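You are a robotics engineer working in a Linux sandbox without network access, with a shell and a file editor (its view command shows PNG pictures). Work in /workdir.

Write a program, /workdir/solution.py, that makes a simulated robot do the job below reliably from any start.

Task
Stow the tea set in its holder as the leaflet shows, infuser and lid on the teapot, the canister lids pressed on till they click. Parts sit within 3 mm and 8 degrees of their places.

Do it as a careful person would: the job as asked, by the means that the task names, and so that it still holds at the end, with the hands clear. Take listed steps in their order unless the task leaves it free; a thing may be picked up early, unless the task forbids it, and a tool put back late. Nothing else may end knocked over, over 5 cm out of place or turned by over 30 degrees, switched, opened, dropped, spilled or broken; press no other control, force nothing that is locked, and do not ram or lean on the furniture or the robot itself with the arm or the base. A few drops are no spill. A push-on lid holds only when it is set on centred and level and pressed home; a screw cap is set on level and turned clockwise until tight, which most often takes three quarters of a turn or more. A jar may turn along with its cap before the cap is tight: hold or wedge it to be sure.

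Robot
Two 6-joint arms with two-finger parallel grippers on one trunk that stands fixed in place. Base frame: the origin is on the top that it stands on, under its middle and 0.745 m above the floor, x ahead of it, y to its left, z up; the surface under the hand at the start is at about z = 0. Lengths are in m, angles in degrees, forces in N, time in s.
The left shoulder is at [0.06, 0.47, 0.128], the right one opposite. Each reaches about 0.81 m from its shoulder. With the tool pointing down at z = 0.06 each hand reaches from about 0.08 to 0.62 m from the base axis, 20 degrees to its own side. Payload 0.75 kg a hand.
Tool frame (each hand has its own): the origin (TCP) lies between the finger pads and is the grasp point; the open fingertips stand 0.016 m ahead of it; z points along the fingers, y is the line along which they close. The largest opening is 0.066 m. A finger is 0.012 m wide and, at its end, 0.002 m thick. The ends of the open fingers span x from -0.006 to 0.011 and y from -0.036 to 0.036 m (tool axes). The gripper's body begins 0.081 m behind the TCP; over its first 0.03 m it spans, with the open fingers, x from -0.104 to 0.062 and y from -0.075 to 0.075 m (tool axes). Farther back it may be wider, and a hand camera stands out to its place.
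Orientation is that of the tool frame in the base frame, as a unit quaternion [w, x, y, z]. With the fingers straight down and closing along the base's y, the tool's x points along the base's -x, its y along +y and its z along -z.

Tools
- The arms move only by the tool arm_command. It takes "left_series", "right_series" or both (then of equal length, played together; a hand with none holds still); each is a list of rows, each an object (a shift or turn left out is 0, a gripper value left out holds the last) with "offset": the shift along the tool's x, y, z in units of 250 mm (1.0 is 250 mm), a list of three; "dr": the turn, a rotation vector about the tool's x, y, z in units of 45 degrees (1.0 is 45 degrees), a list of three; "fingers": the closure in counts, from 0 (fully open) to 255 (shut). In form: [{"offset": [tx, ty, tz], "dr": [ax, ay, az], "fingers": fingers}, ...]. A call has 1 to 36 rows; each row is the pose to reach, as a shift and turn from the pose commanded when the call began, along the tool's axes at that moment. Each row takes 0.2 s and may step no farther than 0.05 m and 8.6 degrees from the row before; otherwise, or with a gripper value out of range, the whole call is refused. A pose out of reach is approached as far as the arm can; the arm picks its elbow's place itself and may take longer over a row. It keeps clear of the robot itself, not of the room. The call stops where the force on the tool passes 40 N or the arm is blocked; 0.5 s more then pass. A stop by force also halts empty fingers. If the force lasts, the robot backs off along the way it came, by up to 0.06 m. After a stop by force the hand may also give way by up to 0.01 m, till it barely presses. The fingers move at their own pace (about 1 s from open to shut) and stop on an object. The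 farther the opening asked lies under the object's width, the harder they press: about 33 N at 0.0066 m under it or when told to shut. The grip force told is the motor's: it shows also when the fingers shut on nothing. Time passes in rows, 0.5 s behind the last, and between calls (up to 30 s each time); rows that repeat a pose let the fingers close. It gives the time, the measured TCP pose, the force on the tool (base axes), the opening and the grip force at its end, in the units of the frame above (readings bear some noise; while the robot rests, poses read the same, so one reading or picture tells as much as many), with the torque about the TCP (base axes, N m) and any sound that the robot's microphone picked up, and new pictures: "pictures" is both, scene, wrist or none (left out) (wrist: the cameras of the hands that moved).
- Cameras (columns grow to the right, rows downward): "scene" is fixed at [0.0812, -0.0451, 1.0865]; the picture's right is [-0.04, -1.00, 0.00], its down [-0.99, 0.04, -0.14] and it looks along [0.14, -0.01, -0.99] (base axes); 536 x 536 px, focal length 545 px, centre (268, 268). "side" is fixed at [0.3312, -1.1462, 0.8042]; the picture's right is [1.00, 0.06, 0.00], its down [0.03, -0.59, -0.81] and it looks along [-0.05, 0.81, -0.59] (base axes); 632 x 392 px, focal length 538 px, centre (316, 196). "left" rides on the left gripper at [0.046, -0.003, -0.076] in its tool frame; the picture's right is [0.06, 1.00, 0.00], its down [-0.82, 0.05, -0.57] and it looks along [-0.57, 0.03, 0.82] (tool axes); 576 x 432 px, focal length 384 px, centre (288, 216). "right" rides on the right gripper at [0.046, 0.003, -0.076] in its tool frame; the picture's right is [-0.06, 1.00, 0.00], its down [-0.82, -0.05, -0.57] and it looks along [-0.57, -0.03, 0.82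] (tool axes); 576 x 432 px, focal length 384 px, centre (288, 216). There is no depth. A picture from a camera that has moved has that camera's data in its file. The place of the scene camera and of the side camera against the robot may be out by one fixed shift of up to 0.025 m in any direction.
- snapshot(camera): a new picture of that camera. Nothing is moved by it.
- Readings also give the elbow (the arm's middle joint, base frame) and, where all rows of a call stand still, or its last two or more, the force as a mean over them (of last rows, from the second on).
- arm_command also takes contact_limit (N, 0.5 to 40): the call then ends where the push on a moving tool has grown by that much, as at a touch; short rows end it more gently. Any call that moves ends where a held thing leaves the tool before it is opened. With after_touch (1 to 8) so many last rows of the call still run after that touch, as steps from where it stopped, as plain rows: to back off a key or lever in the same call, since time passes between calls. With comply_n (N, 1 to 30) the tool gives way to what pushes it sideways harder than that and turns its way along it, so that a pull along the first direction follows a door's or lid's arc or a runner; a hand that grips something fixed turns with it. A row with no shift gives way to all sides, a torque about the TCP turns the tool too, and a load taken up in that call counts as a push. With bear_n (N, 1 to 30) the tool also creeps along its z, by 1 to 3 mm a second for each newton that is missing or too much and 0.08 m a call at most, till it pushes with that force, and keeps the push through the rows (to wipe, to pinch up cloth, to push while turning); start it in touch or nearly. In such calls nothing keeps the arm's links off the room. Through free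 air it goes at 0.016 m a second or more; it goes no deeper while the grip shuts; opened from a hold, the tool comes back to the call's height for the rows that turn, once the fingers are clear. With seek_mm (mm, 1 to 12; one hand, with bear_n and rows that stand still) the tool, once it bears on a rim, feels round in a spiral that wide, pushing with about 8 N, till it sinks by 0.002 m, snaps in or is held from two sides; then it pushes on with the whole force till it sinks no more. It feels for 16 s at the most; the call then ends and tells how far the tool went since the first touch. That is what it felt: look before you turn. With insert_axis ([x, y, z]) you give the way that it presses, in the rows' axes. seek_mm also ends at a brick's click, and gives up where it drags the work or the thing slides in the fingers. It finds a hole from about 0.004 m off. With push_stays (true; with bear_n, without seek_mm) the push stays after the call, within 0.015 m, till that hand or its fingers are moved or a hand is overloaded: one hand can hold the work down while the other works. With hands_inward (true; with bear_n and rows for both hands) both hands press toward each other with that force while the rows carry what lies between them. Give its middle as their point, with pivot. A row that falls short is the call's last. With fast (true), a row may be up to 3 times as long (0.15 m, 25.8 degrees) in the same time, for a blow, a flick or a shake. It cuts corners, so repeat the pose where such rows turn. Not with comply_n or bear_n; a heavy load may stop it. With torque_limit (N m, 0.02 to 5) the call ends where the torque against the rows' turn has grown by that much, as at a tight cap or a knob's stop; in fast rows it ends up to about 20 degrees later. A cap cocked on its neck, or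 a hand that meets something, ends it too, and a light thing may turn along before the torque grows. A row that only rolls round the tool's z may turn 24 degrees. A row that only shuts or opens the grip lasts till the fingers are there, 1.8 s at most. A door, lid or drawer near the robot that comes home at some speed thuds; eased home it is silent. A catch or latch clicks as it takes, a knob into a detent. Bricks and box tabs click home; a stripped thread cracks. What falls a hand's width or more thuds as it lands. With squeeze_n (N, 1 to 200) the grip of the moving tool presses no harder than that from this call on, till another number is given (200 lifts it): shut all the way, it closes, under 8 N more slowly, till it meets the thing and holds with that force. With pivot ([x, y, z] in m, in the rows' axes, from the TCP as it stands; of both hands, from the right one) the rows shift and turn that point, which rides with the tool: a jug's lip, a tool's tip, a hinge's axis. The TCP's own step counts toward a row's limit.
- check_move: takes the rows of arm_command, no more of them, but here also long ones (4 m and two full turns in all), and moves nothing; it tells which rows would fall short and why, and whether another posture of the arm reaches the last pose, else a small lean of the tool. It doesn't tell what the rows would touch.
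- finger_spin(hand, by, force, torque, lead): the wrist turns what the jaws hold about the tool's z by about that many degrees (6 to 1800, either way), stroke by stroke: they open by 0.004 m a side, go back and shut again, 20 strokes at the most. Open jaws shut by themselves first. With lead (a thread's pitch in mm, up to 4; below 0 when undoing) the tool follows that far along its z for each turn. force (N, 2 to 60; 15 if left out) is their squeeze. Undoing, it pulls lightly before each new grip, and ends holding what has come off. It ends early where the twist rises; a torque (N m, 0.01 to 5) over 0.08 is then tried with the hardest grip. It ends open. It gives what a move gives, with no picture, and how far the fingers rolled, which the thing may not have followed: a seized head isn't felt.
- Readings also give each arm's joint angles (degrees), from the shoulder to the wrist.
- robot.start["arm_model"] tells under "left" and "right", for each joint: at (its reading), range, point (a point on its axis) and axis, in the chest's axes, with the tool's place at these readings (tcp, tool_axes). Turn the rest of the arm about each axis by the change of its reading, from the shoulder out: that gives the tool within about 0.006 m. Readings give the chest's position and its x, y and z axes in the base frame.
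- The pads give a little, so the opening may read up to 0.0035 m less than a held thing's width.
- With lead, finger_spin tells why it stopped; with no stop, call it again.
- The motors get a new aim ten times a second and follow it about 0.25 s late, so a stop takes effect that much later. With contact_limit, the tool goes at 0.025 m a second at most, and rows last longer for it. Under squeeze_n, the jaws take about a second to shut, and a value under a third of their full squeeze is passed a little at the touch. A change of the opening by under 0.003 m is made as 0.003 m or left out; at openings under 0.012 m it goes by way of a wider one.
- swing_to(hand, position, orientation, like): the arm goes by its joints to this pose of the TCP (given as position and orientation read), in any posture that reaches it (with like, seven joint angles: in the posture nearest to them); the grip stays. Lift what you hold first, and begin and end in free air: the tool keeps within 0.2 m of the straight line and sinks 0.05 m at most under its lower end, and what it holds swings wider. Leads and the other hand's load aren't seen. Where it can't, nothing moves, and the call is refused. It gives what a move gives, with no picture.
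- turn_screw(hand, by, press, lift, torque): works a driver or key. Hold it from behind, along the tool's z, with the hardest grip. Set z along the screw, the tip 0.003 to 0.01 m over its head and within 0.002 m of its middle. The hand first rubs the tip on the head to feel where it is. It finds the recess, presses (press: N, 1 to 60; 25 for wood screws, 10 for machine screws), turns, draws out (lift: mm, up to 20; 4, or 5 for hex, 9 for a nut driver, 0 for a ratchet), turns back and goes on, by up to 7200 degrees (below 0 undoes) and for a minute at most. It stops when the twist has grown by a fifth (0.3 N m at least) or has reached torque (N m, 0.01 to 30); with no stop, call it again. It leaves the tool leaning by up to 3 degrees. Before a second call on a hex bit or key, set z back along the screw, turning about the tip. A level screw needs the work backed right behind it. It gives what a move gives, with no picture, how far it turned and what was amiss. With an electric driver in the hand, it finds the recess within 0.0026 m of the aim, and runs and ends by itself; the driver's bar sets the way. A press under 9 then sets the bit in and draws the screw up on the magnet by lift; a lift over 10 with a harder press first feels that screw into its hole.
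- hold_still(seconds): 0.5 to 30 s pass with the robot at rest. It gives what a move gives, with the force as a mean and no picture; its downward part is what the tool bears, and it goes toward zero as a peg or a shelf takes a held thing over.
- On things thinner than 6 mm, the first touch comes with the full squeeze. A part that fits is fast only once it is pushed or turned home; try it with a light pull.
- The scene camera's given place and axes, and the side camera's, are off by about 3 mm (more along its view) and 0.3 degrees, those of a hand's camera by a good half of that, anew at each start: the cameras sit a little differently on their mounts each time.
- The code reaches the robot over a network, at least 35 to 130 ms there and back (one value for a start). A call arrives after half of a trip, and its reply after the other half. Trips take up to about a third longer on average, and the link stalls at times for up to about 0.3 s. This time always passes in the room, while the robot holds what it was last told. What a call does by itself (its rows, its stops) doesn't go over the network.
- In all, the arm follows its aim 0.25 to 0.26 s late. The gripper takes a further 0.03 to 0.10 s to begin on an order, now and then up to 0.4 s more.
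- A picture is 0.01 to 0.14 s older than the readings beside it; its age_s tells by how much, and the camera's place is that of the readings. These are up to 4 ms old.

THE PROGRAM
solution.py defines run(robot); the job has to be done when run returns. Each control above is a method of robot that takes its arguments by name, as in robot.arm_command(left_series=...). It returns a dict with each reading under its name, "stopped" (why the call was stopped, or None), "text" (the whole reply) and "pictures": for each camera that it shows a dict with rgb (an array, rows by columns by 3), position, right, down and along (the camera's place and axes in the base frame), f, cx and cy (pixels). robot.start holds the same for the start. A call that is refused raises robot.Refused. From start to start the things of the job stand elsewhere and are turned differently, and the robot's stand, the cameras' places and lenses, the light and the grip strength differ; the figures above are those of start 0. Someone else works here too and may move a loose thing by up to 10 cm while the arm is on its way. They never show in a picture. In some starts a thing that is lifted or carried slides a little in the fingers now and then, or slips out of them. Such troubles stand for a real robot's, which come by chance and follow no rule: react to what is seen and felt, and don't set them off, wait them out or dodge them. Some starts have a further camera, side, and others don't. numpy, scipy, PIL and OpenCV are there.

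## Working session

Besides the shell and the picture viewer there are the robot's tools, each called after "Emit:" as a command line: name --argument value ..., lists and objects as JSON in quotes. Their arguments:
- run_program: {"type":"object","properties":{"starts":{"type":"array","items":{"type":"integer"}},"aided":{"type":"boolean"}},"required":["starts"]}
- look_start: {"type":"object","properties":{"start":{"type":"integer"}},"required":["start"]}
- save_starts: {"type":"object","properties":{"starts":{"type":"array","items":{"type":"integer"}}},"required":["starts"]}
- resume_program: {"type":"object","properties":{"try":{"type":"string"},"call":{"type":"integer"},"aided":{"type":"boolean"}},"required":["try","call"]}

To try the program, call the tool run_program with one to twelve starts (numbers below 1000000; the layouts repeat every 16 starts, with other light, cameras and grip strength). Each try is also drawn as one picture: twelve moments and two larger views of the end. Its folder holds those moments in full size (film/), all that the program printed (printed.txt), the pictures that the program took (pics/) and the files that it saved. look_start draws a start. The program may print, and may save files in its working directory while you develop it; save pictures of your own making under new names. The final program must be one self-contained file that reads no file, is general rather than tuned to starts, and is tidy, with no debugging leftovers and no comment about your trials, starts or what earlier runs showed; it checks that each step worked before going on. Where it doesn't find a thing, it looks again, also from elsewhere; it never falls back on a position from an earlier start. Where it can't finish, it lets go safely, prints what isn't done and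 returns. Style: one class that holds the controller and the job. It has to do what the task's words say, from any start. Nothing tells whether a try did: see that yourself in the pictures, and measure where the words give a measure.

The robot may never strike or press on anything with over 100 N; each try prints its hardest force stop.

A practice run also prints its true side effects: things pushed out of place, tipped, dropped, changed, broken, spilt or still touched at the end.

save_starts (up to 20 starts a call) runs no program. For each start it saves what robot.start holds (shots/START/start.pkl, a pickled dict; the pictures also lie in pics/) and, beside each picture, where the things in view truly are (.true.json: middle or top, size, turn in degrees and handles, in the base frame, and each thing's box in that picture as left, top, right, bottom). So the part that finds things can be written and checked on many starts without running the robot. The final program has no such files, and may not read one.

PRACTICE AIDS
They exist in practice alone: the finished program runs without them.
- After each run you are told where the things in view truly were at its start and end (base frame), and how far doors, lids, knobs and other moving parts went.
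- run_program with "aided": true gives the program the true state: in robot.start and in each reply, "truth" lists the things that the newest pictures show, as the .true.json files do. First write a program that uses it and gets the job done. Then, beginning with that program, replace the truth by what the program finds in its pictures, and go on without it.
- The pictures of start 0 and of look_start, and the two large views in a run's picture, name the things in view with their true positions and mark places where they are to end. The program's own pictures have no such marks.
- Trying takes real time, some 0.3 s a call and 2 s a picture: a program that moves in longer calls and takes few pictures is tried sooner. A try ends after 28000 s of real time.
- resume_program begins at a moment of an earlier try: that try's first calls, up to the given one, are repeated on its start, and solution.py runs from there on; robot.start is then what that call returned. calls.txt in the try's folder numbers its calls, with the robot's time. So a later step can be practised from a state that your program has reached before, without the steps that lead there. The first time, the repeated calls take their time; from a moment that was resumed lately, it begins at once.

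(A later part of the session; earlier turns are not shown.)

```bash
cd /workdir; cat src/d_kinds.py; cat dev/stack.py; cat dev/x_stack.py; cat dev/devcls.py; cat dev/sb.sh; ls runs | tail -30
```

```text
# --------------------------------------------------------------------------------- the tea set

def tongs_shape():
    """Two tapering slats on edge that meet at -x. Their short ends count as much as a good part of their length."""
    def edge(line, side, height):
        return line_edges(MM * np.array([(x, side * y, height) for x, y in line]), MM * (0.5 if line in ends else 4))

    outer, inner = [(-70, 3.65), (70, 10.85)], [(-42, 0.5), (70, 8.55)]
    ends = [(-70, 0), (-70, 3.3)], [(70, 8.7), (70, 10.7)]
    tops = [edge(line, side, 16) for line in (outer, inner, *ends) for side in (1, -1)]

    def outline(eye):
        if eye[2] < 0.008:
            points, tangents = outline(eye * (1, 1, -1) + 0.0161 * UP)
            return points * (1, 1, -1) + 0.016 * UP, tangents * (1, 1, -1)
        near, steepness = np.copysign(1, eye[1]), (eye[2] - 0.008) / max(abs(eye[1]), MM)
        pieces = tops if steepness > 0.3 else [edge(outer, near, 16)]
        if steepness < 0.7:
            pieces = pieces + [line_edges(MM * np.array([(x, near * y, 0), (x, near * y, 16)]), 1.5 * MM)
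                               for x, y in outer]
        return joined(pieces + [edge(outer, near, 0)] * int(abs(eye[1]) > 0.02)
                      + [edge(end, side, 0) for end in ends for side in (1, -1) if eye[0] / MM / end[0][0] > 1.15])

    body = MM * np.array([(x, side * y, z) for x, y in np.linspace(*outer, 15) for side in (1, -1) for z in (0, 16)])
    return Record(outline=outline, rising=False, body=body, hull=body, radius=0.006, height=0.016, ring=None)


def hold(tip, width, at=(0, 0, 0), roll=0, turns=None, steepest=140):
    """A way to grip a part (mm and degrees), in axes that may be shifted and rolled about the part's x.

    `tip` is the height of the fingertips, `width` the opening and `steepest` the most that the fingers may lean.
    Unless any will do, `turns` are the headings from which the fingers may come.
    """
    return Record(tip=tip * MM, width=width * MM, axes=frame(MM * np.array(at), rotation_of((roll * DEG, 0, 0))),
                  turns=turns, steepest=steepest)


def by_its_ends(shape):
    """The hold on base and rim, for a part that lies close alongside something."""
    height, foot = shape.height / MM, norm(shape.body[0]) / MM
    return hold(foot - 11, height, (0, 0, height / 2), -90, either_way())


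def kind(shape, colour, *holds, posts=()):
    """How a kind of part looks and is gripped. It goes to its place by the first hold; the others serve after a fall.

    `posts` are the x, radius and top of what juts out (mm).
    """
    return Record(shape=shape, colour=colour, holds=holds, round=not holds[0].turns,
                  posts=MM * np.array(posts, float).reshape(-1, 3))


def either_way(*turns):
    return (0, 180) + tuple(end + side * turn for turn in turns for end in (0, 180) for side in (1, -1))


TEAPOT = turned_shape([(20, 0), (27.8, 7.9), (29.7, 20.6), (27.7, 34.6), (20, 45)], [(17.76, 45.3)],
                      tubes=[[(28, 33.9, 3.1), (46.6, 39, 3.1), (52.3, 26.5, 3.1), (43.1, 13.2, 3.1), (28, 10.7, 3.1)],
                             [(-28, 26, 5.7), (-39.1, 30.6, 4.9), (-47.3, 43.5, 3.4)]])
INFUSER = turned_shape([(14, 0), (15.8, 3.5), (15.8, 27.8), (20.35, 27.81), (20.35, 38)],
                       [(14.6, 38), (20.35, 38), (13.35, 36.8)])
TEAPOT_LID = turned_shape([(10.6, 0), (12.2, 1.5), (12.2, 7), (20.65, 7.01), (20.65, 7.3), (5.1, 14.5), (6.55, 16.4),
                           (6.55, 24.2), (4, 26)], [(20.65, 7.3)])
PITCHER = turned_shape([(18, 0), (24.5, 7), (24.7, 26), (21.6, 47.9), (23.35, 60)], [(23.35, 60)],
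                       lip=((0, 2, 6, 14, 25, 40), (5.6, 5.4, 4.3, 2.2, 0.6, 0)))
CANISTER = turned_shape([(20.1, 0), (21.4, 1.2), (21.4, 50), (18.4, 50.01), (18.4, 60)], [(17.85, 60), (21.4, 50)])
CANISTER_LID = turned_shape([(22.5, 0), (22.5, 15.3), (21.7, 16.3)], [(21.7, 16.3), (22.5, 0), (20.2, 0), (20.2, 10)],
                            hollow=(20.4, 10.2))
AROMA_CUP = turned_shape([(12.8, 0), (15.5, 5), (16.1, 30), (16.45, 50)], [(13.35, 50), (16.45, 50)])
TASTING_CUP = turned_shape([(16, 0), (22.4, 7.7), (23.7, 22), (24.35, 36)], [(24.35, 36), (21.3, 36)])
# Red and blue against green, in logarithms and relative to the table. White, steel and black are plain.
TINTS = {"plain": (0.12, -0.08), "green": (-0.05, -0.2), "blue": (-0.12, 0.2),
         "clay": (0.42, -0.18), "gold": (0.26, -0.55)}
KINDS = {
    "teapot": kind(TEAPOT, "clay", hold(20, 59.5, turns=either_way(15, 30)), by_its_ends(TEAPOT),
                   posts=[(43, 12, 42), (-41, 11, 46)]),
    "infuser": kind(INFUSER, "plain", hold(30.5, 40.5), hold(10, 31.5), by_its_ends(INFUSER)),
    "teapot lid": kind(TEAPOT_LID, "clay", hold(15, 13, steepest=60), hold(1, 41)),
    "pitcher": kind(PITCHER, "blue", hold(23, 49, turns=either_way(15, 30, 45)), hold(23, 49), by_its_ends(PITCHER)),
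    "black canister": kind(CANISTER, "plain", hold(32, 42.5)),
    "gold canister": kind(CANISTER, "gold", hold(32, 42.5)),
    "black lid": kind(CANISTER_LID, "plain", hold(3.5, 45)),
    "gold lid": kind(CANISTER_LID, "gold", hold(3.5, 45)),
    "aroma cup": kind(AROMA_CUP, "plain", hold(32, 32), hold(15, 32), by_its_ends(AROMA_CUP)),
    "tasting cup": kind(TASTING_CUP, "green", hold(21, 48), by_its_ends(TASTING_CUP)),
    "tongs": kind(tongs_shape(), "clay", hold(8, 14.5, turns=either_way()),
                  hold(2.5, 16, (-35, -5.5, 8), -90, either_way()),
                  *[hold(8, 14.5 + x / 10, (x, 0, 0), roll, either_way()) for x in (-50, 35) for roll in (0, 18, -18)],
                  posts=[(x, 9 + x / 18, 16) for x in range(-63, 64, 14)]),
}
# The tongs go in heel first: tilted, and a little toward their tips.
TONGS_ENDS, HEEL_FIRST = np.array([(-0.07, 0, 0), (0.07, 0, 0)]), frame((0.0025, 0, 0.0061), about_y(-5 * DEG))


def place(kind, depth, pocket, yaw=0, on=None, height=0, play=0):
    """A place in the holder's axes; the part sinks in by `depth` (mm).

    Where it goes `on` another part, it stands so high above the holder's top and has so much play.
    """
    x, y = POCKETS[pocket][:2] if pocket in POCKETS else pocket
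    level = HOLDER_TOP + MM * (height if on else -depth)
    return Record(kind=kind, depth=depth * MM, on=on, play=play * MM, pose=standing(x, y, level, yaw * DEG))


# In the leaflet's order.
PLACES = {
    "teapot": place("teapot", 18, "teapot", yaw=-90),
    "infuser": place("infuser", 28, "teapot", on="teapot", height=-1, play=1.3),
    "teapot lid": place("teapot lid", 7, "teapot", on="infuser", height=30, play=0.7),
    "pitcher": place("pitcher", 18, "pitcher", yaw=-90),
    **{name: place(name, 18, name) for name in ("black canister", "gold canister")},
    **{f"{colour} lid": place(f"{colour} lid", 10, f"{colour} canister", on=f"{colour} canister", height=32)
       for colour in ("black", "gold")},
    **{f"aroma cup {n}": place("aroma cup", 18, f"aroma cup {n}") for n in range(4)},
    **{f"tasting cup {n}": place("tasting cup", 14, f"tasting cup {n}") for n in range(4)},
    "tongs": place("tongs", 6, (-0.096, 0), yaw=-90),
}
"true end offsets of the teapot stack in the holder's axes, from aided runs, beside what the program saw"
import sys,glob,pickle,re,numpy as np
np.set_printoptions(linewidth=200,suppress=True,precision=1,sign=' ')
ROW=(111,37,-37,-111); cups=np.array([(x,y) for x in (-49,11) for y in ROW]+[(76,130),(76,-130)],float); A=[]
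for pat in sys.argv[1:]:
  for d in sorted(glob.glob(f'/workdir/runs/{pat}*')):
    try: log=pickle.load(open(d+'/log.pkl','rb'))
    except: continue
    V=pickle.load(open(d+'/views.pkl','rb')); last={}; 
    for n in sorted(V):
        for t in V[n]['truth'] or []: last[t['name']]=t
    try: h=last['tea set holder']; P=np.array([last[k]['centre'] for k in ('clay teapot','tea infuser','teapot lid')])*1e3
    except KeyError: continue
    if abs(P[1,2]-48)>1: continue
    a=V[max(V)]['holder']; a=np.arctan2(a[1,0],a[0,0]); 
    Q=(P[:,:2]-np.array(h['centre'][:2])*1e3)@np.array([[np.cos(a),-np.sin(a)],[np.sin(a),np.cos(a)]])-[(76,45.6),(76,48),(76,48)]
    if abs(P[2,2]-73)>1: Q[2]=np.nan
    txt=open(d+'/dbg.txt').read(); L=txt.split('\n'); seen=[]
    for k in ('teapot','infuser','teapot lid'):
        i=[j for j,l in enumerate(L) if f'SEATED {k} [' in l]
        if not i: seen.append(''); continue
        low=[l for l in L[:i[0]] if 'lowered to' in l][-3:]; f=lambda l,n: np.array(re.search(r'\[([^\]]*)\]',l)[1].split(),float)[:n]
        seen.append('%s %s>%s'%(f(L[i[0]],2),f(low[-2],2),f(low[-1],2)))
    A.append(np.r_[Q.ravel(),(Q[1]-Q[0]),(Q[2]-Q[1])]); print(d[-11:],Q[0],Q[1],Q[2],'|',' | '.join(seen))
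A=np.array(A); print('mean',np.nanmean(A,0)); print('std ',np.nanstd(A,0)); r=np.hypot(A[:,0::2],A[:,1::2]); print('radius median',np.nanmedian(r,0),'max',np.nanmax(r,0),len(A))

def run(robot):
    s = Dev(robot)
    try:
        s.persist(s.get_bearings); s.persist(s.find_wall); s.persist(s.survey)
        for name in ('teapot', 'infuser', 'teapot lid'): say('RESULT', s.persist(s.stow, name))
        for t in s.uppermost(): s.persist(s.review, t)
        s.persist(s.withdraw)
    except Exception: say(traceback.format_exc()); print(traceback.format_exc())
    finally: s.save()

import pickle, time, traceback, os
from PIL import Image
np.set_printoptions(linewidth=200, suppress=True, precision=2)
def say(*a):
    with open('dbg.txt', 'a') as f: print(*a, file=f)
def d6(T, point=(0,0,0)): return np.r_[(carried(T, point) - point) * 1e3, vector_of(T[:3, :3]) / DEG].round(2)
class Spy:
    def __init__(s, robot): s.r = robot; s.start = robot.start; s.Refused = robot.Refused; s.log = [('start', {}, robot.start)]; s.truth = robot.start.get('truth'); s.t = 0; s.n = 0
    def __getattr__(s, name):
        def call(**kw):
            r = getattr(s.r, name)(**kw); s.n += 1; s.t = r.get('time', s.t)
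            s.log.append((name, kw, {k: v for k, v in r.items() if k != 'pictures'}))
            if r.get('truth') is not None: s.truth = r['truth']
            s.last = r
            extra = [l for l in r['text'].split('\n') if not l.startswith(('time', 'left_', 'right_', 'chest', 'left joints allow', 'right joints allow', 'stops so far')) and l.strip()]
            if name != 'snapshot' and extra: say('   #', s.n, name, ' | '.join(extra)[:400])
            return r
        return call
def draw(view,shape,pose,im=None,col=(255,0,0)):
    if im is None:
        im=np.clip((view.rgb/255.)**0.7*290,0,255).astype(np.uint8).copy(); im[(view.hidden>0)&(np.indices(view.hidden.shape).sum(0)%7==0)]=(120,0,120)
    px,n,_=outline_in(view,shape,pose,pose[:3,3]); s=in_sight(view,px)
    for p,ok in zip(px,s):
        if ok: cv2.circle(im,tuple(np.round((p-0.5)*16).astype(int)),14,col,-1,cv2.LINE_AA,4)
    return im
NAMES = {'clay teapot': 'teapot', 'tea infuser': 'infuser', 'tea pitcher': 'pitcher', 'black tea canister': 'black canister', 'gold tea canister': 'gold canister', 'pair of tea tongs': 'tongs'}
class Dev(TeaSetStower):
    def __init__(s, robot):
        s.views = {}; super().__init__(Spy(robot)); os.makedirs('dv', exist_ok=True)
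    def look(s, arm):
        v = super().look(arm); v.n = s.robot.n; v.hand = arm.hand; v.width = arm.width; v.raw = s.robot.last['pictures'][arm.hand]['rgb']; v.im = None
        s.views[v.n] = dict(pose=v.pose, tool=v.tool, width=v.width, rgb=v.raw, hand=arm.hand, held=arm.held and arm.held.kind, grip=arm.grip, holder=s.holder, leaflet=s.leaflet, truth=s.robot.truth, things=[(t.kind,t.pose,t.place) for t in s.things])
        return v
    def true(s, name):
        T = s.robot.truth or []; h = [t for t in T if 'holder' in t['name']]; t = [t for t in T if name in t['name']]
        if not h or not t: return ''
        Hd = standing(*h[0]['centre'][:2], 0, (h[0]['yaw'] + 90) * DEG); t = t[0]
        return 'TRUE %s yaw %.0f tilt %s' % (carried(inv(Hd), t['centre']) * 1e3 - (-96, 0, 32), t['yaw'] - h[0]['yaw'], t['tilt'])
    def near(s, k, pose):
        T = [x for x in s.robot.truth or [] if NAMES.get(x['name'], x['name']) == k]
        if not T: return ''
        t = min(T, key=lambda x: norm(x['centre'] - middle_of(k, pose))); return 'TRUE %s t%s' % (np.array(t['centre']) * 1e3, t['tilt'])
    def keep(s, v): Image.fromarray(v.im).save(f'dv/{v.n:04d}.jpg', quality=88)
    def trace(s, what, *a):
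        pre = f'{s.robot.n:4d} {s.robot.t:6.1f}'
        if what == 'thing':
            v, shape, fit, guess = a; v.im = draw(v, shape, fit.pose, v.im); s.keep(v)
            say(pre, 'thing sup %.2f n %d' % (fit.support, fit.seen), d6(inv(guess) @ fit.pose), 'tilt %.1f' % (tilt_of(fit.pose) / DEG))
        elif what == 'holder':
            v, fit, seat = a
            if fit:
                m = Record(**{**vars(v), 'hidden': v.hidden.copy()}); s.hide_things(m, s.things)
                v.im = draw(m, holder_shape([t.place for t in s.things if t.place]), fit.pose, v.im, (0, 255, 0)); s.keep(v)
                say(pre, 'holder sup %.2f n %d' % (fit.support, fit.seen), d6(inv(s.holder) @ fit.pose, carried(inv(s.holder), seat[:3, 3])))
            else: say(pre, 'holder None')
        elif what == 'steer':
            arm, pts, tg = a; say(pre, 'steer', ((carried(s.tool(arm), pts) - tg) @ about_z(arm.joints[0])).ravel() * 1e3)
        elif what == 'gripped':
            arm, thing, grip = a; say(pre, 'gripped', thing.kind, 'w %.1f' % (arm.width * 1e3), d6(inv(thing.pose @ grip) @ s.tool(arm)))
        elif what == 'lowered':
            arm, here, level = a; T = s.tool(arm) @ arm.grip; say(pre, 'lowered to %.1f' % (level * 1e3), np.r_[(T - here)[:3, 3] @ about_z(arm.joints[0]) * 1e3, vector_of(T[:3, :3] @ here[:3, :3].T) @ about_z(arm.joints[0]) / DEG], 'F', s.robot.last[arm.hand + '_force'], 'w %.1f' % (arm.width * 1e3))
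        elif what == 'laid':
            arm, pose = a; say(pre, 'laid', carried(inv(pose) @ s.tool(arm) @ arm.grip, TONGS_ENDS).ravel() * 1e3 - TONGS_ENDS.ravel() * 1e3, 'F', s.robot.last[arm.hand + '_force'], s.true('tongs'))
        elif what == 'stock':
            v, new = a; im = None
            for t in s.loose_things(): im = draw(v, KINDS[t.kind].shape, t.pose, im)
            if im is not None: v.im = im; s.keep(v)
            s.views[v.n]['sweep'] = True
            say(pre, 'stock', v.hand, [(t.kind, *(t.pose[:2, 3] * 1e3).round().astype(int).tolist(), round(t.evidence)) for t in new], 'missing', sum(s.missing().values()))
        elif what == 'strays':
            v, k, fits = a
            for f in fits: v.im = draw(v, KINDS[k].shape, f.pose, v.im, (0, 255, 255))
            if fits: s.keep(v)
            say(pre, 'strays', k, ['%s t%.0f %.2f/%.0f' % ((middle_of(k, f.pose) * 1e3).round(), tilt_of(f.pose) / DEG, f.support, evidence(f)) for f in fits], s.near(k, fits[0].pose) if fits else '')
        elif what == 'examined':
            t, vs, rs, best = a; k = t.kind
            for v, f in zip(vs, best):
                v.im = draw(v, KINDS[k].shape, f.pose); s.keep(v)
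            if best:
                alt = {}
                for r in rs: key = int(round(tilt_of(r[0].pose) / DEG / 30) * 30); alt[key] = max(alt.get(key, 0), round(sum(map(evidence, r))))
                say(pre, 'EXAMINED', k, [v.n for v in vs], ['%s t%.0f %.2f/%.0f' % ((middle_of(k, f.pose) * 1e3).round(), tilt_of(f.pose) / DEG, f.support, evidence(f)) for f in best], alt, s.near(k, best[0].pose))
        elif what == 'plan':
            name, t, p = a; say(pre, '===== PLAN', name, t.pose[:3, 3] * 1e3, p.arm.hand, 'effort %.1f lean %.0f' % (p.effort, np.arccos(-p.grip[2, 2]) / DEG), 'ASIDE %s t%.0f hold %d' % (p.goal[:2, 3], tilt_of(p.goal) / DEG, KINDS[t.kind].holds.index(p.hold)) if p.aside else '', 'cpu %.0f' % time.process_time())
        elif what == 'seated': say(pre, 'SEATED', a[0], d6(a[1]), 'tilt %.1f' % (tilt_of(a[1]) / DEG), s.true('tongs') if a[0] == 'tongs' else '')
        elif what == 'pressed': say(pre, 'pressed', a[1], 'F', s.robot.last[a[0].hand + '_force'])
        elif what == 'wall':
            v, end = a; v.im = draw(v, flat_shape([(200, (end or 0.5) * 1e3, 0), (700, (end or 0.5) * 1e3, 0)], spacing=10, rising=False), np.eye(4)); s.keep(v); say(pre, 'WALL', end)
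        elif what == 'setback': say(pre, 'SETBACK', a[0])
        else: say(pre, what, *a)
    def get_bearings(s):
        super().get_bearings()
        say('holder', s.holder[:2, 3] * 1e3, yaw_of(s.holder) / DEG, 'leaflet', s.leaflet[:2, 3], s.leaflet_half)
        for arm in s.arms.values(): say(arm.hand, len(arm.sights), arm.error[:6] / DEG, arm.error[12:15] * 1e3, 'fr', arm.friction / DEG)
    def save(s):
        pickle.dump(s.robot.log, open('log.pkl', 'wb')); pickle.dump(s.views, open('views.pkl', 'wb'))
for d in /workdir/runs/$1*; do echo "== ${d##*/}"; grep -E "SETBACK|#|Trace" $d/dbg.txt | grep -v "heard: snap$" | cut -c1-${2:-190} | awk '{k=$0; sub(/^ *[0-9#]+ +[0-9.]+ /,"",k); k=substr(k,1,45); c[k]++; if(c[k]<=2) print}' ; done
030_start42
030_start43
030_start44
030_start45
030_start46
030_start47
030_start53
031_start33
031_start38
031_start44
032_start100
032_start101
032_start102
032_start103
032_start104
032_start105
032_start106
032_start107
032_start108
032_start109
032_start110
032_start111
033_start101
033_start106
033_start18
033_start34
033_start35
033_start36
033_start38
033_start53
```

```bash
cd /workdir; sed -n '1,400p' runs/033_start101/dbg.txt | cut -c1-260 | awk '$1>=100 || $1=="#"' | head -120; python dev/stack.py 033
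```

```text
holder [375.56 -87.96] -0.606059137064777 leaflet [ 0.52 -0.1 ] 0.21
left 7 [ 0.21 -0.31 -0.42 -1.79  2.31  0.39] [ 5.96  2.31 -1.34] fr [0.25 0.65 0.61 0.16 0.14 0.26]
right 7 [-0.55 -0.11  0.1   2.48 -1.78  0.14] [-5.96 -2.31 -1.59] fr [0.27 0.56 0.5  0.2  0.12 0.39]
 100  196.5 lowered to 13.0 [ 0.83 -0.61 12.29  0.53  0.27  0.07] F [3.1, -3.1, -0.5] w 58.8
 101  198.5 lowered to -2.0 [ 1.44 -0.51  0.59  0.56 -0.09  0.17] F [2.3, -2.4, 1.3] w 58.8
 106  204.5 holder sup 0.98 n 183 [-0.16 -0.25  0.4  -0.    0.01 -0.03]
 106  204.5 thing sup 0.77 n 128 [-0.86 -0.31  0.09 -0.44  0.21 -0.04] tilt 0.5
 106  204.5 SEATED teapot [1.07 0.27 0.36 0.05 0.48 0.28] tilt 0.5 
RESULT True
 106  204.5 ===== PLAN infuser [251.08 256.36   0.18] left effort 4.5 lean 25  cpu 34
 108  208.5 thing sup 0.82 n 113 [ 0.18 -0.47  0.5   0.    0.02  0.  ] tilt 0.0
 111  211.5 thing sup 0.82 n 117 [-0.33  0.1  -0.04  0.05  0.01  0.  ] tilt 0.1
 111  211.5 steer [-0.14 -0.28 -0.3 ]
 114  216.2 gripped infuser w 39.2 [-0.18 -0.56  1.54 -0.03  0.07 -0.05]
 116  218.0 thing sup 0.85 n 106 [ 0.02 -0.46 -0.05  0.24 -0.02 -0.  ] tilt 0.7
   # 117 arm_command stopped in row 6 (left hand): the held thing left the tool; the commanded pose is now the measured one
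 117  220.3 SETBACK the left arm was stopped: stopped in row 6 (left hand): the held thing left the tool; the commanded pose is now the measured one
 122  227.1 stock left [] missing 1
 122  227.1 strays infuser ['[374.  79.  24.] t31 0.39/7', '[297. 176.  28.] t129 0.84/10', '[288.  75.  28.] t131 0.40/12'] TRUE [162. 264.  19.] t180
 124  233.6 stock left [('aroma cup', 167, 268, 24)] missing 1
 124  233.6 strays infuser ['[162. 263.  19.] t175 0.87/37', '[288.  72.  28.] t132 0.51/10', '[ 95. 384.  19.] t81 0.81/11'] TRUE [162. 264.  19.] t180
 128  252.3 EXAMINED infuser [126, 128] ['[164. 263.  19.] t178 0.73/33', '[162. 263.  18.] t180 0.80/38'] {180: 71, 60: 24, 90: 36, 0: 28, 30: 21, 120: 16} TRUE [162. 264.  19.] t180
 128  252.3 ===== PLAN infuser [163.24 263.2   37.47] left effort 34.0 lean 137 ASIDE [0.27 0.24] t85 hold 1 cpu 89
 130  288.1 thing sup 0.81 n 63 [-1.1  -1.29 -0.72 -1.31  1.69 -0.  ] tilt 178.7
 133  291.1 thing sup 0.78 n 64 [-0.38 -0.09 -0.24  0.08  0.27 -0.  ] tilt 178.4
 133  291.1 steer [-1.32  0.38 -0.97]
 136  295.7 gripped infuser w 30.4 [-0.06 -0.28 -0.11 -0.03  0.01 -0.04]
 138  297.7 thing sup 0.68 n 45 [-1.53 -0.46  4.02 -1.12  2.29  0.  ] tilt 176.0
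 140  303.4 thing sup 0.76 n 44 [ 0.59  0.4   1.    0.98 -0.89 -0.  ] tilt 83.8
 148  319.5 stock left [] missing 1
 148  319.5 strays infuser ['[249. 239.  19.] t81 0.73/49', '[105. 399.  19.] t84 0.72/15', '[140. 434.  19.] t84 0.67/15'] TRUE [250. 238.  18.] t81
   # 149 arm_command left hand out of reach, approached as far as the arm can: row 15 (row 15: the arm would meet the robot's body; short by 0.01 m and 4.0 degrees)
 149  332.0 SETBACK the left arm was stopped: out of reach
   # 152 arm_command left hand out of reach, approached as far as the arm can: row 4 (row 4: the arm would meet the robot's body; short by 0.012 m and 3.0 degrees)
 152  335.9 SETBACK the left arm was stopped: out of reach
 156  341.0 EXAMINED infuser [156] ['[147. 440.  21.] t63 0.81/8'] {90: 10, 60: 9, 0: 8, 120: 10} TRUE [250. 238.  18.] t81
 158  350.9 stock left [] missing 1
 158  350.9 strays infuser ['[250. 239.  19.] t81 0.69/47', '[105. 399.  19.] t84 0.70/14', '[140. 434.  19.] t84 0.70/16'] TRUE [250. 238.  18.] t81
 162  368.2 EXAMINED infuser [160, 162] ['[250. 238.  18.] t80 0.77/34', '[249. 237.  18.] t80 0.73/57'] {90: 91, 60: 22, 120: 11, 30: 20} TRUE [250. 238.  18.] t81
 162  368.2 ===== PLAN infuser [268.3  238.18  15.16] left effort 14.8 lean 46 ASIDE [0.25 0.3 ] t0 hold 0 cpu 125
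 164  383.0 thing sup 0.76 n 140 [ 0.58 -0.9   0.88 -1.07 -0.12  0.  ] tilt 79.2
 167  386.1 thing sup 0.80 n 137 [ 0.04  0.53  0.24  0.5  -0.   -0.  ] tilt 79.7
 167  386.1 steer [-1.52  0.63 -2.05]
 168  387.2 steer [-1.5   0.73 -2.05]
 169  388.2 steer [-0.5   0.22 -2.46]
 172  393.0 gripped infuser w 38.8 [-2.38 -1.75  0.98  0.27 -0.45  0.01]
 174  394.9 thing sup 0.81 n 114 [-0.39  0.03 -0.44  0.37  0.26 -0.  ] tilt 79.7
 176  400.2 thing sup 0.73 n 113 [-0.05 -0.13  0.1  -0.08  0.03  0.  ] tilt 0.2
 183  409.7 thing sup 0.77 n 142 [-0.21 -0.24  0.61 -0.05  0.02  0.  ] tilt 0.1
 187  419.8 EXAMINED infuser [185, 187] ['[249. 300.  20.] t0 0.82/70', '[248. 299.  19.] t0 0.76/62'] {0: 132, 180: 26, 30: 27, 60: 23, 120: 19, 150: 20} TRUE [248. 300.  19.] t0
 187  419.8 ===== PLAN infuser [248.4  299.46   0.  ] left effort 5.5 lean 25  cpu 135
 189  433.5 thing sup 0.74 n 116 [-0.58 -0.11  0.58  0.   -0.08  0.  ] tilt 0.1
 192  436.4 thing sup 0.80 n 118 [-0.25 -0.01 -0.03 -0.05 -0.01  0.  ] tilt 0.1
 192  436.4 steer [-1.01 -1.25 -1.67]
 193  437.5 steer [-0.7  -1.85 -1.74]
 194  438.5 steer [-0.46 -0.89 -2.11]
 197  443.1 gripped infuser w 39.9 [-1.49  0.06  1.    0.05 -0.03  0.01]
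 199  444.8 thing sup 0.85 n 103 [ 0.61  0.83 -0.22 -0.21  0.08 -0.  ] tilt 0.4
 201  449.4 thing sup 0.79 n 103 [-0.44 -0.44  0.02 -0.17  0.25  0.  ] tilt 0.2
 201  449.4 holder sup 0.95 n 69 [-0.81 -0.11  0.76 -0.04  0.01  0.04]
 203  450.8 thing sup 0.80 n 103 [-0.    0.06 -0.01  0.07  0.01  0.  ] tilt 0.6
 203  450.8 holder sup 0.95 n 54 [-0.93  0.14  0.95 -0.01  0.    0.02]
 204  452.1 lowered to 33.0 [ 1.11  0.23 36.79  0.01  0.41  0.32] F [-3.0, 4.6, -0.3] w 39.9
 204  452.1 steer [1.11 0.23 3.79]
 205  453.2 steer [-1.69 -0.26 -0.31]
 206  454.2 steer [0.32 0.16 2.62]
 207  456.1 lowered to 23.0 [-0.92 -0.08 18.35  0.17  1.12 -0.16] F [2.2, -3.7, 0.0] w 39.9
 208  458.3 lowered to -2.0 [-0.86 -0.34  1.44  0.04  0.96 -0.09] F [0.2, -0.2, 0.1] w 39.9
 213  463.9 holder sup 0.98 n 65 [-0.8  -0.06  0.33 -0.03  0.01 -0.1 ]
 213  463.9 thing sup 0.74 n 114 [ 0.27 -0.28 -1.91  0.17 -0.77  0.  ] tilt 0.2
 213  463.9 SEATED infuser [ -1.11   0.43   0.15   0.04   0.21 -74.97] tilt 0.2 
RESULT True
 213  463.9 ===== PLAN teapot lid [454.51 258.42  -0.16] left effort 4.2 lean 25  cpu 138
 215  468.0 thing sup 0.80 n 82 [-1.95  0.46  0.83  0.02  0.03 -0.  ] tilt 0.0
 218  471.3 thing sup 0.74 n 81 [0.35 0.12 0.21 0.01 0.01 0.  ] tilt 0.1
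 218  471.3 steer [-0.13 -1.24  0.79]
 221  475.5 gripped teapot lid w 12.3 [-3.57  3.29 -0.3  -0.79 -0.47 -0.01]
 223  477.2 thing sup 0.88 n 61 [ 0.48 -0.81  0.21 -2.98 -1.13 -0.  ] tilt 2.5
 225  482.8 thing sup 0.79 n 60 [-0.04  0.2   0.08 -0.48  0.3  -0.  ] tilt 1.0
 225  482.8 holder sup 0.99 n 80 [-0.49 -0.44  0.14 -0.02  0.05  0.13]
 227  484.9 thing sup 0.82 n 59 [ 0.07 -0.39 -0.06 -1.01 -1.01  0.  ] tilt 0.8
 227  484.9 holder sup 0.89 n 45 [-0.17 -0.41  0.38 -0.08  0.08  0.18]
 228  486.3 lowered to 12.0 [ 0.65  0.32 11.19  0.64 -0.74  0.26] F [0.5, 0.3, 0.1] w 12.3
 228  486.3 steer [ 0.65  0.32 -0.81]
 229  487.3 steer [ 0.67  0.18 -0.91]
 230  489.0 lowered to 2.0 [ 0.34 -0.51  0.99  0.61 -0.35  0.25] F [2.1, -4.9, 2.1] w 12.3
 231  490.2 lowered to -2.0 [ 0.29 -0.47  0.85  0.49 -0.68  0.3 ] F [0.8, -2.4, 2.3] w 12.3
 236  496.2 holder sup 0.98 n 135 [-0.15 -0.45  0.17  0.02  0.04  0.05]
 236  496.2 thing sup 0.71 n 66 [-0.49  1.36 -0.8   0.5   0.31  0.  ] tilt 0.3
 236  496.2 SEATED teapot lid [-1.5   0.88  0.25  0.01 -0.35 15.43] tilt 0.3 
RESULT True
 238  497.6 holder sup 0.98 n 132 [-0.4  -0.16  0.46 -0.03  0.04 -0.01]
 238  497.6 thing sup 0.70 n 66 [-0.44  0.03  0.82 -0.01  0.3  -0.  ] tilt 0.3
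 238  497.6 SEATED teapot lid [-1.54  0.96  0.37 -0.03  0.25 15.45] tilt 0.3 
33_start101 [-0.5 -0.8] [-1.5  1.8] [-2.5  1.8] | [ 1.1  0.3] [ 0.8 -0.6]>[ 1.4 -0.5] | [-1.1  0.4] [-0.9 -0.1]>[-0.9 -0.3] | [-1.5  0.9] [ 0.3 -0.5]>[ 0.3 -0.5]
33_start106 [-0.  -0.6] [-1.  1.] [-1.  2.] | [-0.2 -0.5] [-0.1  0.1]>[-0.5 -0.2] | [ 0.   0.6] [-1.5  0.3]>[ 0.1  0.8] | [-0.1  1.4] [-0.9  0.3]>[-0.6  0.5]
033_start18 [ 0.5 -0.4] [ 2.5  0.2] [ 1.5 -0.8] | [-1.   0.6] [ 0.2  1.2]>[-0.3  1.6] | [ 2.   0.5] [-1.3  1.1]>[ 1.1  1.8] | [ 2.2 -0.8] [ 0.2  0.3]>[ 0.7  0.4]
033_start34 [-0.5 -0.4] [ 0.5 -0.8] [ 0.5  0.2] | [-1.9 -0.6] [-1.9  0.4]>[-1.1  0.1] | [-0.1 -0.2] [-0.7 -0.2]>[ 0.5 -0.2] | [ 1.9 -0.7] [ 0.8  1.4]>[ 0.9  1. ]
033_start35 [ 0.6 -1.3] [-0.2 -1.6] [ 0.8 -0.7] | [-0.  -0.1] [-0.  -0.2]>[ 0.1 -0.4] | [-0.7 -1. ] [-0.4 -1.2]>[ 0.7 -1.1] | [-0.3 -2.5] [ 1.4 -0.2]>[ 1.4 -1.1]
033_start36 [ 0.2  1.1] [ 1.2  2.7] [ 1.2  1.7] | [-2.4  0.1] [-2.6  0.5]>[-0.8  0.8] | [ 1.2  2. ] [ 1.3  1.4]>[ 0.2  1.3] | [ 0.9  0.7] [-0.1 -0.3]>[-0.1 -0.3]
033_start38 [ 0.5 -0.8] [ 0.3 -1.2] [ 1.3 -1.1] | [-0.4  0.4] [ 1.2  0.3]>[ 0.3  0.1] | [ 0.1 -0.9] [-0.3 -0.1]>[ 0.3 -0.3] | [ 0.1 -0.8] [ 0.5 -0.3]>[ 1.3 -0.3]
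033_start53 [ 0.5 -1.7] [ 0.4 -0.1] [-0.5 -1.1] | [ 1.3  0.1] [ 0.7  1. ]>[ 1.2  0. ] | [ 0.1 -0. ] [-0.1  0.8]>[ 0.1  0.6] | [ 0.4 -1.8] [ 0.3 -0.6]>[ 1.3 -0.5]
mean [ 0.2 -0.6  0.3  0.2  0.1  0.2  0.1  0.9 -0.1  0. ]
std  [ 0.4  0.8  1.2  1.4  1.3  1.3  1.1  1.1  0.8  0.9]
radius median [ 0.9  1.5  1.7  1.7  1. ] max [ 1.8  3.   3.1  2.8  1.4] 8
```

```bash
cd /workdir; cat src/e_room.py; cat src/a_geometry.py | sed -n 1,240p
```

```text
# ------------------------------------------------------------------------------------ the room

# For the table, y is counted from its middle. Its left end is against a wall, and an urn stands beyond its right end.
TABLE_HALF, BACK_WALL, URN = 0.66, 0.685, np.array([0.6, -0.95, 0.25, 0.6])
TABLE_CELLS = np.array([(x, y, 0) for x in np.arange(-0.03, 0.65, 0.02) for y in np.arange(-0.6, 0.61, 0.02)])
BETWEEN_ARMS, BEFORE_ARM = (0.17, 0, 0), {"left": (0.25, 0.24, 0), "right": (0.25, -0.24, 0)}
# The point of the holder to look at (y toward the arm's side), the hand's height, and its turn and lean in degrees.
CALIBRATION_LOOKS = [(-0.05, 0.07, 0.19, 0, 5), (-0.03, 0.03, 0.15, 45, 15), (-0.06, 0.08, 0.15, -50, -8),
                     (0, -0.02, 0.15, 0, 25), (0.02, 0.09, 0.16, 25, -12), (-0.05, 0.02, 0.14, -35, 18),
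                     (-0.04, 0.09, 0.17, 70, 0), (0, 0.05, 0.2, -15, 10), (-0.02, 0.1, 0.22, 0, 0),
                     (-0.07, 0.05, 0.2, 20, 10)]
PAD, FINGERTIP = np.array([0.003, 0, 0.010]), np.array([0.003, 0, 0.016])
FULL_OPENING = 0.066
FINGER_EDGES = np.vstack([np.linspace(tip, root, 9) for tip, root in (
    ((8.3, 0, 16), (16, 7, -60)), ((-1.6, 0, 16), (-29, 8, -60)),
    ((8.3, 3.4, 16), (23, 35, -60)), ((-1.6, 3.4, 16), (-29, 30, -60)))]
    + [[(26, 42, -46), (26, 20, -46), (-15, 42, -46)]])
GRIPPER_BODY = MM * np.array(
    [(x, y, z) for z in (-81, -111) for x in (-40, -13, 13, 40) for y in range(-75, 76, 25)]
    + [(x, y, z) for z in (-81, -111) for x in (-104, -82, -60, 65) for y in (-28, 0, 28)]
    + [(64, y, -64) for y in (-22, 0, 22)]
    + [(45 * x, 45 * y, z) for z in (-150, -200) for x, y in ((1, 0), (-1, 0), (0, 1), (0, -1))], float)
UPPER_ARM_TOP = np.array([(x, y, 0.3) for x in (-0.015, 0.08) for y in (-0.055, 0.055)])
# Posts are upright cylinders: x, y, radius, top. These are the camera mast and the feet of the arms.
ROBOT_POSTS = np.array([(0, 0, 0.058, 0.085), (-0.005, 0, 0.04, 0.9)] + [
    (x, y, radius, top) for y in (0.47, -0.47)
    for x, radius, top in ((0.06, 0.112, 0.015), (0.06, 0.088, 0.12), (0.06, 0.076, 0.19), (-0.08, 0.085, 0.095))])


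def stands_on_table(thing):
    return tilt_of(thing.pose) < 3 * DEG and thing.pose[2, 3] < 0.006


def middle_of(kind, pose):
    return carried(pose, KINDS[kind].shape.height / 2 * UP)


def posts_of(thing):
    kind, pose = KINDS[thing.kind], thing.pose
    radius, height = kind.shape.radius, kind.shape.height
    if tilt_of(pose) < 15 * DEG:
        posts = np.vstack([(0, radius, height), kind.posts])
        tops = carried(pose, posts[:, :1] * (1, 0, 0) + posts[:, 2:] * UP)
        return np.c_[tops[:, :2], posts[:, 1], tops[:, 2]]
    points = carried(pose, kind.shape.hull)
    return np.c_[points[:, :2], np.full(len(points), 4 * MM), np.full(len(points), points[:, 2].max())]


def clearance(room, points):
    """Each point's distance from the holder, the leaflet, the posts and the walls."""
    def outside(*gaps):
        gaps = np.array(gaps)
        return np.where(gaps.max(0) > 0, norm(np.maximum(gaps, 0), axis=0), gaps.max(0))

    posts = outside(norm(points[:, None, :2] - room.posts[:, :2], axis=2) - room.posts[:, 2],
                    points[:, 2:] - room.posts[:, 3])
    x, y, z = carried(inv(room.leaflet), points).T
    before = z * np.sin(LEAFLET_LEAN) - x * np.cos(LEAFLET_LEAN)
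    leaflet = outside(before, abs(y) - room.leaflet_half, z - 0.285) - 8 * MM
    x, y, z = carried(inv(room.holder), points).T
    holder = outside(abs(x) - HOLDER_HALF[0], abs(y) - HOLDER_HALF[1], z - HOLDER_TOP)
    return np.min([posts.min(1), leaflet, holder, BACK_WALL - points[:, 0], room.left_wall - points[:, 1]], 0)


def over_holder(holder, points):
    return np.all(abs(carried(inv(holder), points)[..., :2]) < HOLDER_HALF, -1)


def wall_gap(left_wall, hand, joints):
    """The room between the left wall and the top of the upper arm, which swings out behind the shoulder."""
    return left_wall - SHOULDER[hand][1] - (UPPER_ARM_TOP @ (about_z(joints[0]) @ about_y(joints[1]))[1]).max()


def hand_clearance(room, hand, pose, joints, opening, load=None):
    """The least room left round the arm, its gripper and the points of a load (in tool axes).

    The fingertips may come close to the table and to the holder's top.
    """
    fingers = carried(pose, np.vstack(on_fingers(FINGER_EDGES, opening)))
    body = carried(pose, GRIPPER_BODY)
    upper_arm = about_z(joints[0]) @ about_y(joints[1] + ELBOW_BEND)[:, 2]
    elbow = SHOULDER[hand] + UPPER_ARM * upper_arm
    forearm = np.linspace(elbow, pose[:3, 3] - HAND_LENGTH * pose[:3, 2], 5)
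    along = np.clip((body - SHOULDER[hand]) @ upper_arm, 0, UPPER_ARM)
    on_holder = over_holder(room.holder, fingers)
    above = fingers[:, 2] - HOLDER_TOP * on_holder
    fingers[:, 2] += on_holder * np.clip(0.015 - above, 0, 0.015) * (above > -MM)
    gaps = [clearance(room, np.vstack([fingers, body])).min(), above.min() + 0.012 * (above.min() > -MM),
            body[:, 2].min() - 0.005, clearance(room, forearm).min() - 0.04, wall_gap(room.left_wall, hand, joints),
            norm(body - SHOULDER[hand] - np.outer(along, upper_arm), axis=1).min() - 0.04]
    if load is not None:
        load = carried(pose, load)
        gaps += [clearance(room, load).min(), load[:, 2].min()]
    return min(gaps)


LEANS, STEEP_LEANS, MOST_SLANT = (0, 10, 18, 25, 32), tuple(range(39, 141, 7)), 62
HOVER, SLIDE_ROOM = 0.018, 0.006


def slant_of(tool):
    """How far the fingers point away from straight down, in degrees."""
    return 180 - tilt_of(tool) / DEG


def leans_for(hold, *poses):
    """The leans of the fingers (degrees) that may suit a thing in all these poses, each with its least slant."""
    tilts = np.array([tilt_of(pose @ hold.axes) / DEG for pose in poses])
    leans = [lean for lean in LEANS + STEEP_LEANS * bool(tilts.max() > 20)
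             if lean <= hold.steepest and abs(lean - tilts).max() < MOST_SLANT]
    leans.sort(key=lambda lean: norm(lean - tilts))
    return [(signed, norm(lean - tilts)) for lean in leans for signed in {lean, -lean}]


def grip_on(hold, turn, lean):
    """The tool's pose in the thing's axes."""
    rotation = pointing_down(turn, lean)
    pad_height = hold.tip + 0.006 * np.cos(lean) + 0.005 * abs(np.sin(lean))
    return hold.axes @ frame(pad_height * UP - rotation @ PAD, rotation)


def backed_off(kind, grip, gap):
    """The grip drawn back along the fingers till their tips are so far clear of the thing."""
    near = kind.shape.body[abs(kind.shape.body[:, 0] - carried(grip, PAD)[0]) < 0.035]
    return grip @ frame((0, 0, carried(inv(grip), near)[:, 2].min() - FINGERTIP[2] - gap))


def look_at(kind, grip):
    """The pose behind a grip from which the camera has the whole thing in view."""
    length = np.ptp(kind.shape.hull[:, 0])
    return backed_off(kind, grip, 0.026 + 0.4 * length) @ frame((max(0.4 * length - 0.015, 0), 0, 0))


def facing(arm, target, heading, lean, distance):
    """The tool's pose from which the camera has the target at that distance, well ahead of the fingers."""
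    rotation, line_of_sight = pointing_down(heading, lean), pointing_down(heading, lean + 20 * DEG)[:, 2]
    return frame(target - distance * line_of_sight - rotation @ arm.mount[:3, 3], rotation)


def stations(kind, pose, grip, height):
    """The tool's poses in taking or leaving a thing: at the grip, so far above it, and looking on."""
    return [pose @ grip, raised(pose @ grip, height), pose @ look_at(kind, grip)]


def wide(hold):
    return min(hold.width + 0.016, FULL_OPENING)


def loose(hold):
    return min(hold.width + 0.009, FULL_OPENING)
"""Stows a tea set in its holder with two soft arms, guided by the hand cameras.

A fixed camera finds the holder, whose pockets then serve as a calibration target that tells where each
hand truly is. The hand cameras find the parts. Each part is located again from close by before it is
gripped, measured in the hand, lined up over its place, lowered, and looked at once it is in.
Lengths are in metres; angles are in radians unless a name or a comment says degrees.
"""
import itertools
from collections import Counter
from contextlib import suppress
from types import SimpleNamespace

import cv2
import numpy as np
from numpy.linalg import inv, norm
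from scipy.optimize import least_squares
from scipy.spatial.transform import Rotation

MM = 0.001
DEG = np.pi / 180
HANDS = ("left", "right")
UP = np.array([0.0, 0.0, 1.0])


class Record(SimpleNamespace):
    """Named values; a record equals only itself."""
    __eq__, __ne__, __hash__ = object.__eq__, object.__ne__, object.__hash__


# ------------------------------------------------------------------------------------ geometry

def frame(position=(0, 0, 0), rotation=np.eye(3)):
    pose = np.eye(4)
    pose[:3, :3], pose[:3, 3] = rotation, position
    return pose


def about_y(angle):
    c, s = np.cos(angle), np.sin(angle)
    return np.array([[c, 0, s], [0, 1, 0], [-s, 0, c]])


def about_z(angle):
    c, s = np.cos(angle), np.sin(angle)
    return np.array([[c, -s, 0], [s, c, 0], [0, 0, 1]])


def standing(x, y, z=0.0, yaw=0.0):
    return frame((x, y, z), about_z(yaw))


def raised(pose, height):
    return frame(height * UP) @ pose


def carried(pose, points):
    return np.asarray(points) @ pose[:3, :3].T + pose[:3, 3]


def rotation_of(vector):
    return cv2.Rodrigues(np.asarray(vector, float))[0]


def vector_of(rotation):
    return Rotation.from_matrix(rotation).as_rotvec()


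def twisted(pose, twist, pivot):
    """The pose shifted by twist[:3] and turned by twist[3:] about the pivot."""
    rotation = rotation_of(twist[3:])
    return frame(pivot + twist[:3] - rotation @ pivot, rotation) @ pose


def between(start, end, share):
    turn = rotation_of(share * vector_of(start[:3, :3].T @ end[:3, :3]))
    return frame(start[:3, 3] + share * (end[:3, 3] - start[:3, 3]), start[:3, :3] @ turn)


def yaw_of(pose):
    return np.arctan2(pose[1, 0] - pose[0, 1], pose[0, 0] + pose[1, 1])


def laid_flat(pose, height=0.0):
    return standing(*pose[:2, 3], height, yaw_of(pose))


def tilt_of(pose):
    return np.arccos(np.clip(pose[2, 2], -1, 1))


def apart(a, b):
    """Level distance between two poses."""
    return norm(a[:2, 3] - b[:2, 3])


def unlike(a, b, shift=0.03, turn=20 * DEG):
    """How far two poses differ, in units of so much shift and turn."""
    return np.hypot(norm(a[:3, 3] - b[:3, 3]) / shift, norm(vector_of(a[:3, :3].T @ b[:3, :3])) / turn)


def wrapped(angle):
    return (angle + np.pi) % (2 * np.pi) - np.pi


def unit(vectors):
    return vectors / np.maximum(norm(vectors, axis=-1, keepdims=True), 1e-12)


def heading_of(tool):
    return np.arctan2(-tool[0, 1], tool[1, 1])


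def pointing_down(heading, lean=0.0):
    """Tool axes with the camera looking along `heading` and the fingers leaning that way."""
    return about_z(heading) @ about_y(np.pi - lean)


# ---------------------------------------------------------------------------------- kinematics

UPPER_ARM, FOREARM, HAND_LENGTH = np.hypot(0.3, 0.06), 0.3, 0.1997
ELBOW_BEND = np.arctan2(0.06, 0.3)
SHOULDER = {"left": np.array([0.06, 0.47, 0.128]), "right": np.array([0.06, -0.47, 0.128])}
# Plans keep to the easy range of the joints; the moves that carry them out may use the full range.
EASY_RANGE = DEG * np.array([[-130, 130], [-98, 66], [28, 172], [-100, 100], [12, 121], [-168, 168]])
FULL_RANGE = DEG * np.array([[-140, 140], [-101, 69], [15, 176], [-110, 110], [8, 125], [-174, 174]])


def forward(hand, joints):
    """Tool pose for the joints: waist, shoulder, elbow, forearm roll, wrist pitch, wrist roll."""
    waist = about_z(joints[0])
    forearm = waist @ about_y(joints[1] + joints[2])
    tool = forearm @ about_z(joints[3]) @ about_y(joints[4]) @ about_z(joints[5])
    elbow = SHOULDER[hand] + UPPER_ARM * waist @ about_y(joints[1] + ELBOW_BEND)[:, 2]
    return frame(elbow + FOREARM * forearm[:, 2] + HAND_LENGTH * tool[:, 2], tool)


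def inverse(hand, pose):
    """Joints for a tool pose, elbow up; a pose beyond reach gives the stretched arm."""
    wrist = pose[:3, 3] - HAND_LENGTH * pose[:3, 2] - SHOULDER[hand]
    cosine = (wrist @ wrist - UPPER_ARM ** 2 - FOREARM ** 2) / (2 * UPPER_ARM * FOREARM)
    bend = np.arccos(np.clip(cosine, -1, 1))
    waist = np.arctan2(wrist[1], wrist[0])
    upper = (np.arctan2(np.hypot(wrist[0], wrist[1]), wrist[2])
             - np.arctan2(FOREARM * np.sin(bend), UPPER_ARM + FOREARM * np.cos(bend)))
    rest = (about_z(waist) @ about_y(upper + bend)).T @ pose[:3, :3]
    return np.array([waist, upper - ELBOW_BEND, bend + ELBOW_BEND, np.arctan2(rest[1, 2], rest[0, 2]),
                     np.arccos(np.clip(rest[2, 2], -1, 1)), np.arctan2(rest[2, 1], -rest[2, 0])])


def in_range(joints, limits=EASY_RANGE):
    return bool(np.all(joints > limits[:, 0]) and np.all(joints < limits[:, 1]))


def sag(hand, joints):
    """How far gravity pulls each joint beyond its aim."""
    upper, fore = np.sin(joints[1] + ELBOW_BEND), np.sin(joints[1] + joints[2])
    outward = forward(hand, joints)[:3, 2] @ about_z(joints[0])[:, 0]
    return DEG * np.array([0, 0.7 * upper + 0.75 * fore, 0.55 * fore, 0, 0.8 * outward, 0])


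FRICTION = DEG * np.array([0.25, 0.65, 0.55, 0.28, 0.15, 0.45])
# For each joint: how briskly its aim crosses the friction when it turns back, and how much of its last miss is made up.
BRISKNESS, TRUST = np.array([1.2, 20, 20, 1.2, 20, 1.2]), np.array([1, 0.5, 0.5, 1, 0.5, 1])
# How far into its friction the aim of a resting joint may lie; beyond that, the heavy ones creep.
SLACK = np.array([1, 0.3, 0.3, 1, 1, 1])
# An arm's error: six joint offsets, six joint gains, the shift and turn of its base, the turn of its camera.
ERROR_SPREAD = np.r_[DEG * np.array([1.5, 1.5, 1.5, 4, 3, 3]), [0.7 * DEG] * 6, 0.015, 0.015, 0.005,
                     DEG * np.array([0.7, 0.7, 0.7]), [0.25 * DEG] * 3]


def true_tool(hand, joints, error):
    joints = joints + error[:6] + error[6:12] * np.sin(joints - [0, 0, 1.5, 0, 1.5, 0])
    return twisted(forward(hand, joints), error[12:18], SHOULDER[hand])


def true_joints(hand, pose, error, rounds=2):
    """The joint readings at which the tool truly has this pose."""
    base = twisted(np.eye(4), error[12:18], SHOULDER[hand])
    wanted = joints = inverse(hand, inv(base) @ pose)
    for _ in range(rounds):
        joints = wanted - error[:6] - error[6:12] * np.sin(joints - [0, 0, 1.5, 0, 1.5, 0])
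    return joints


def lifted(arm, pose, height):
    """The pose raised, and drawn toward the shoulder where the arm would have to stretch too far."""
    pose, inward = raised(pose, height), unit((SHOULDER[arm.hand] - pose[:3, 3]) * (1, 1, 0))
    for _ in range(25 if height > 0 else 0):
        if true_joints(arm.hand, pose, arm.error)[2] > EASY_RANGE[2, 0]:
            break
        pose = frame(0.004 * inward) @ pose
    return pose


def strides(start, end, shift, turn):
    """How many steps of at most so much shift and turn lie between two poses."""
    return max(norm(end[:3, 3] - start[:3, 3]) / shift, norm(vector_of(start[:3, :3].T @ end[:3, :3])) / turn)


def eased(way, start, end, stride):
    """Poses along way(0..1) that start and end softly and lie no farther apart than the stride."""
    probes = [start] + [way(share) for share in (0.25, 0.5, 0.75)] + [end]
    length = sum(strides(a, b, stride, 7 * DEG) for a, b in zip(probes, probes[1:]))
    count = int(np.ceil(length)) + (3 if length > 1 else 1)
    speeds = np.minimum(np.minimum(np.arange(count) + 1, count - np.arange(count)), 3)
    return [way(share) for share in np.cumsum(speeds) / speeds.sum()]


def straight(start, end, stride=0.03):
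    return eased(lambda share: between(start, end, share), start, end, stride)


def swing(hand, start, end, pull):
    """A way round the shoulder, drawn in by `pull` at its middle; the wrist keeps within its turn."""
    def polar(pose):
        x, y, z = pose[:3, 3] - SHOULDER[hand]
        bearing, heading = np.arctan2(y, x), heading_of(pose)
        return np.array([np.hypot(x, y), bearing, z, wrapped(heading - bearing)]), frame(
            rotation=about_z(-heading) @ pose[:3, :3])

    (first, first_lean), (last, last_lean) = polar(start), polar(end)

    def way(share):
        radius, bearing, z, turn = first + share * (last - first)
        radius -= pull * np.sin(np.pi * share)
        return frame(SHOULDER[hand] + (radius * np.cos(bearing), radius * np.sin(bearing), z),
                     about_z(bearing + turn)) @ between(first_lean, last_lean, share)

    return eased(way, start, end, 0.035)


def by_joints(hand, start, end):
    """A way on which all joints turn evenly."""
    first, last = inverse(hand, start), inverse(hand, end)
    return eased(lambda share: forward(hand, first + share * (last - first)), start, end, 0.035)
```

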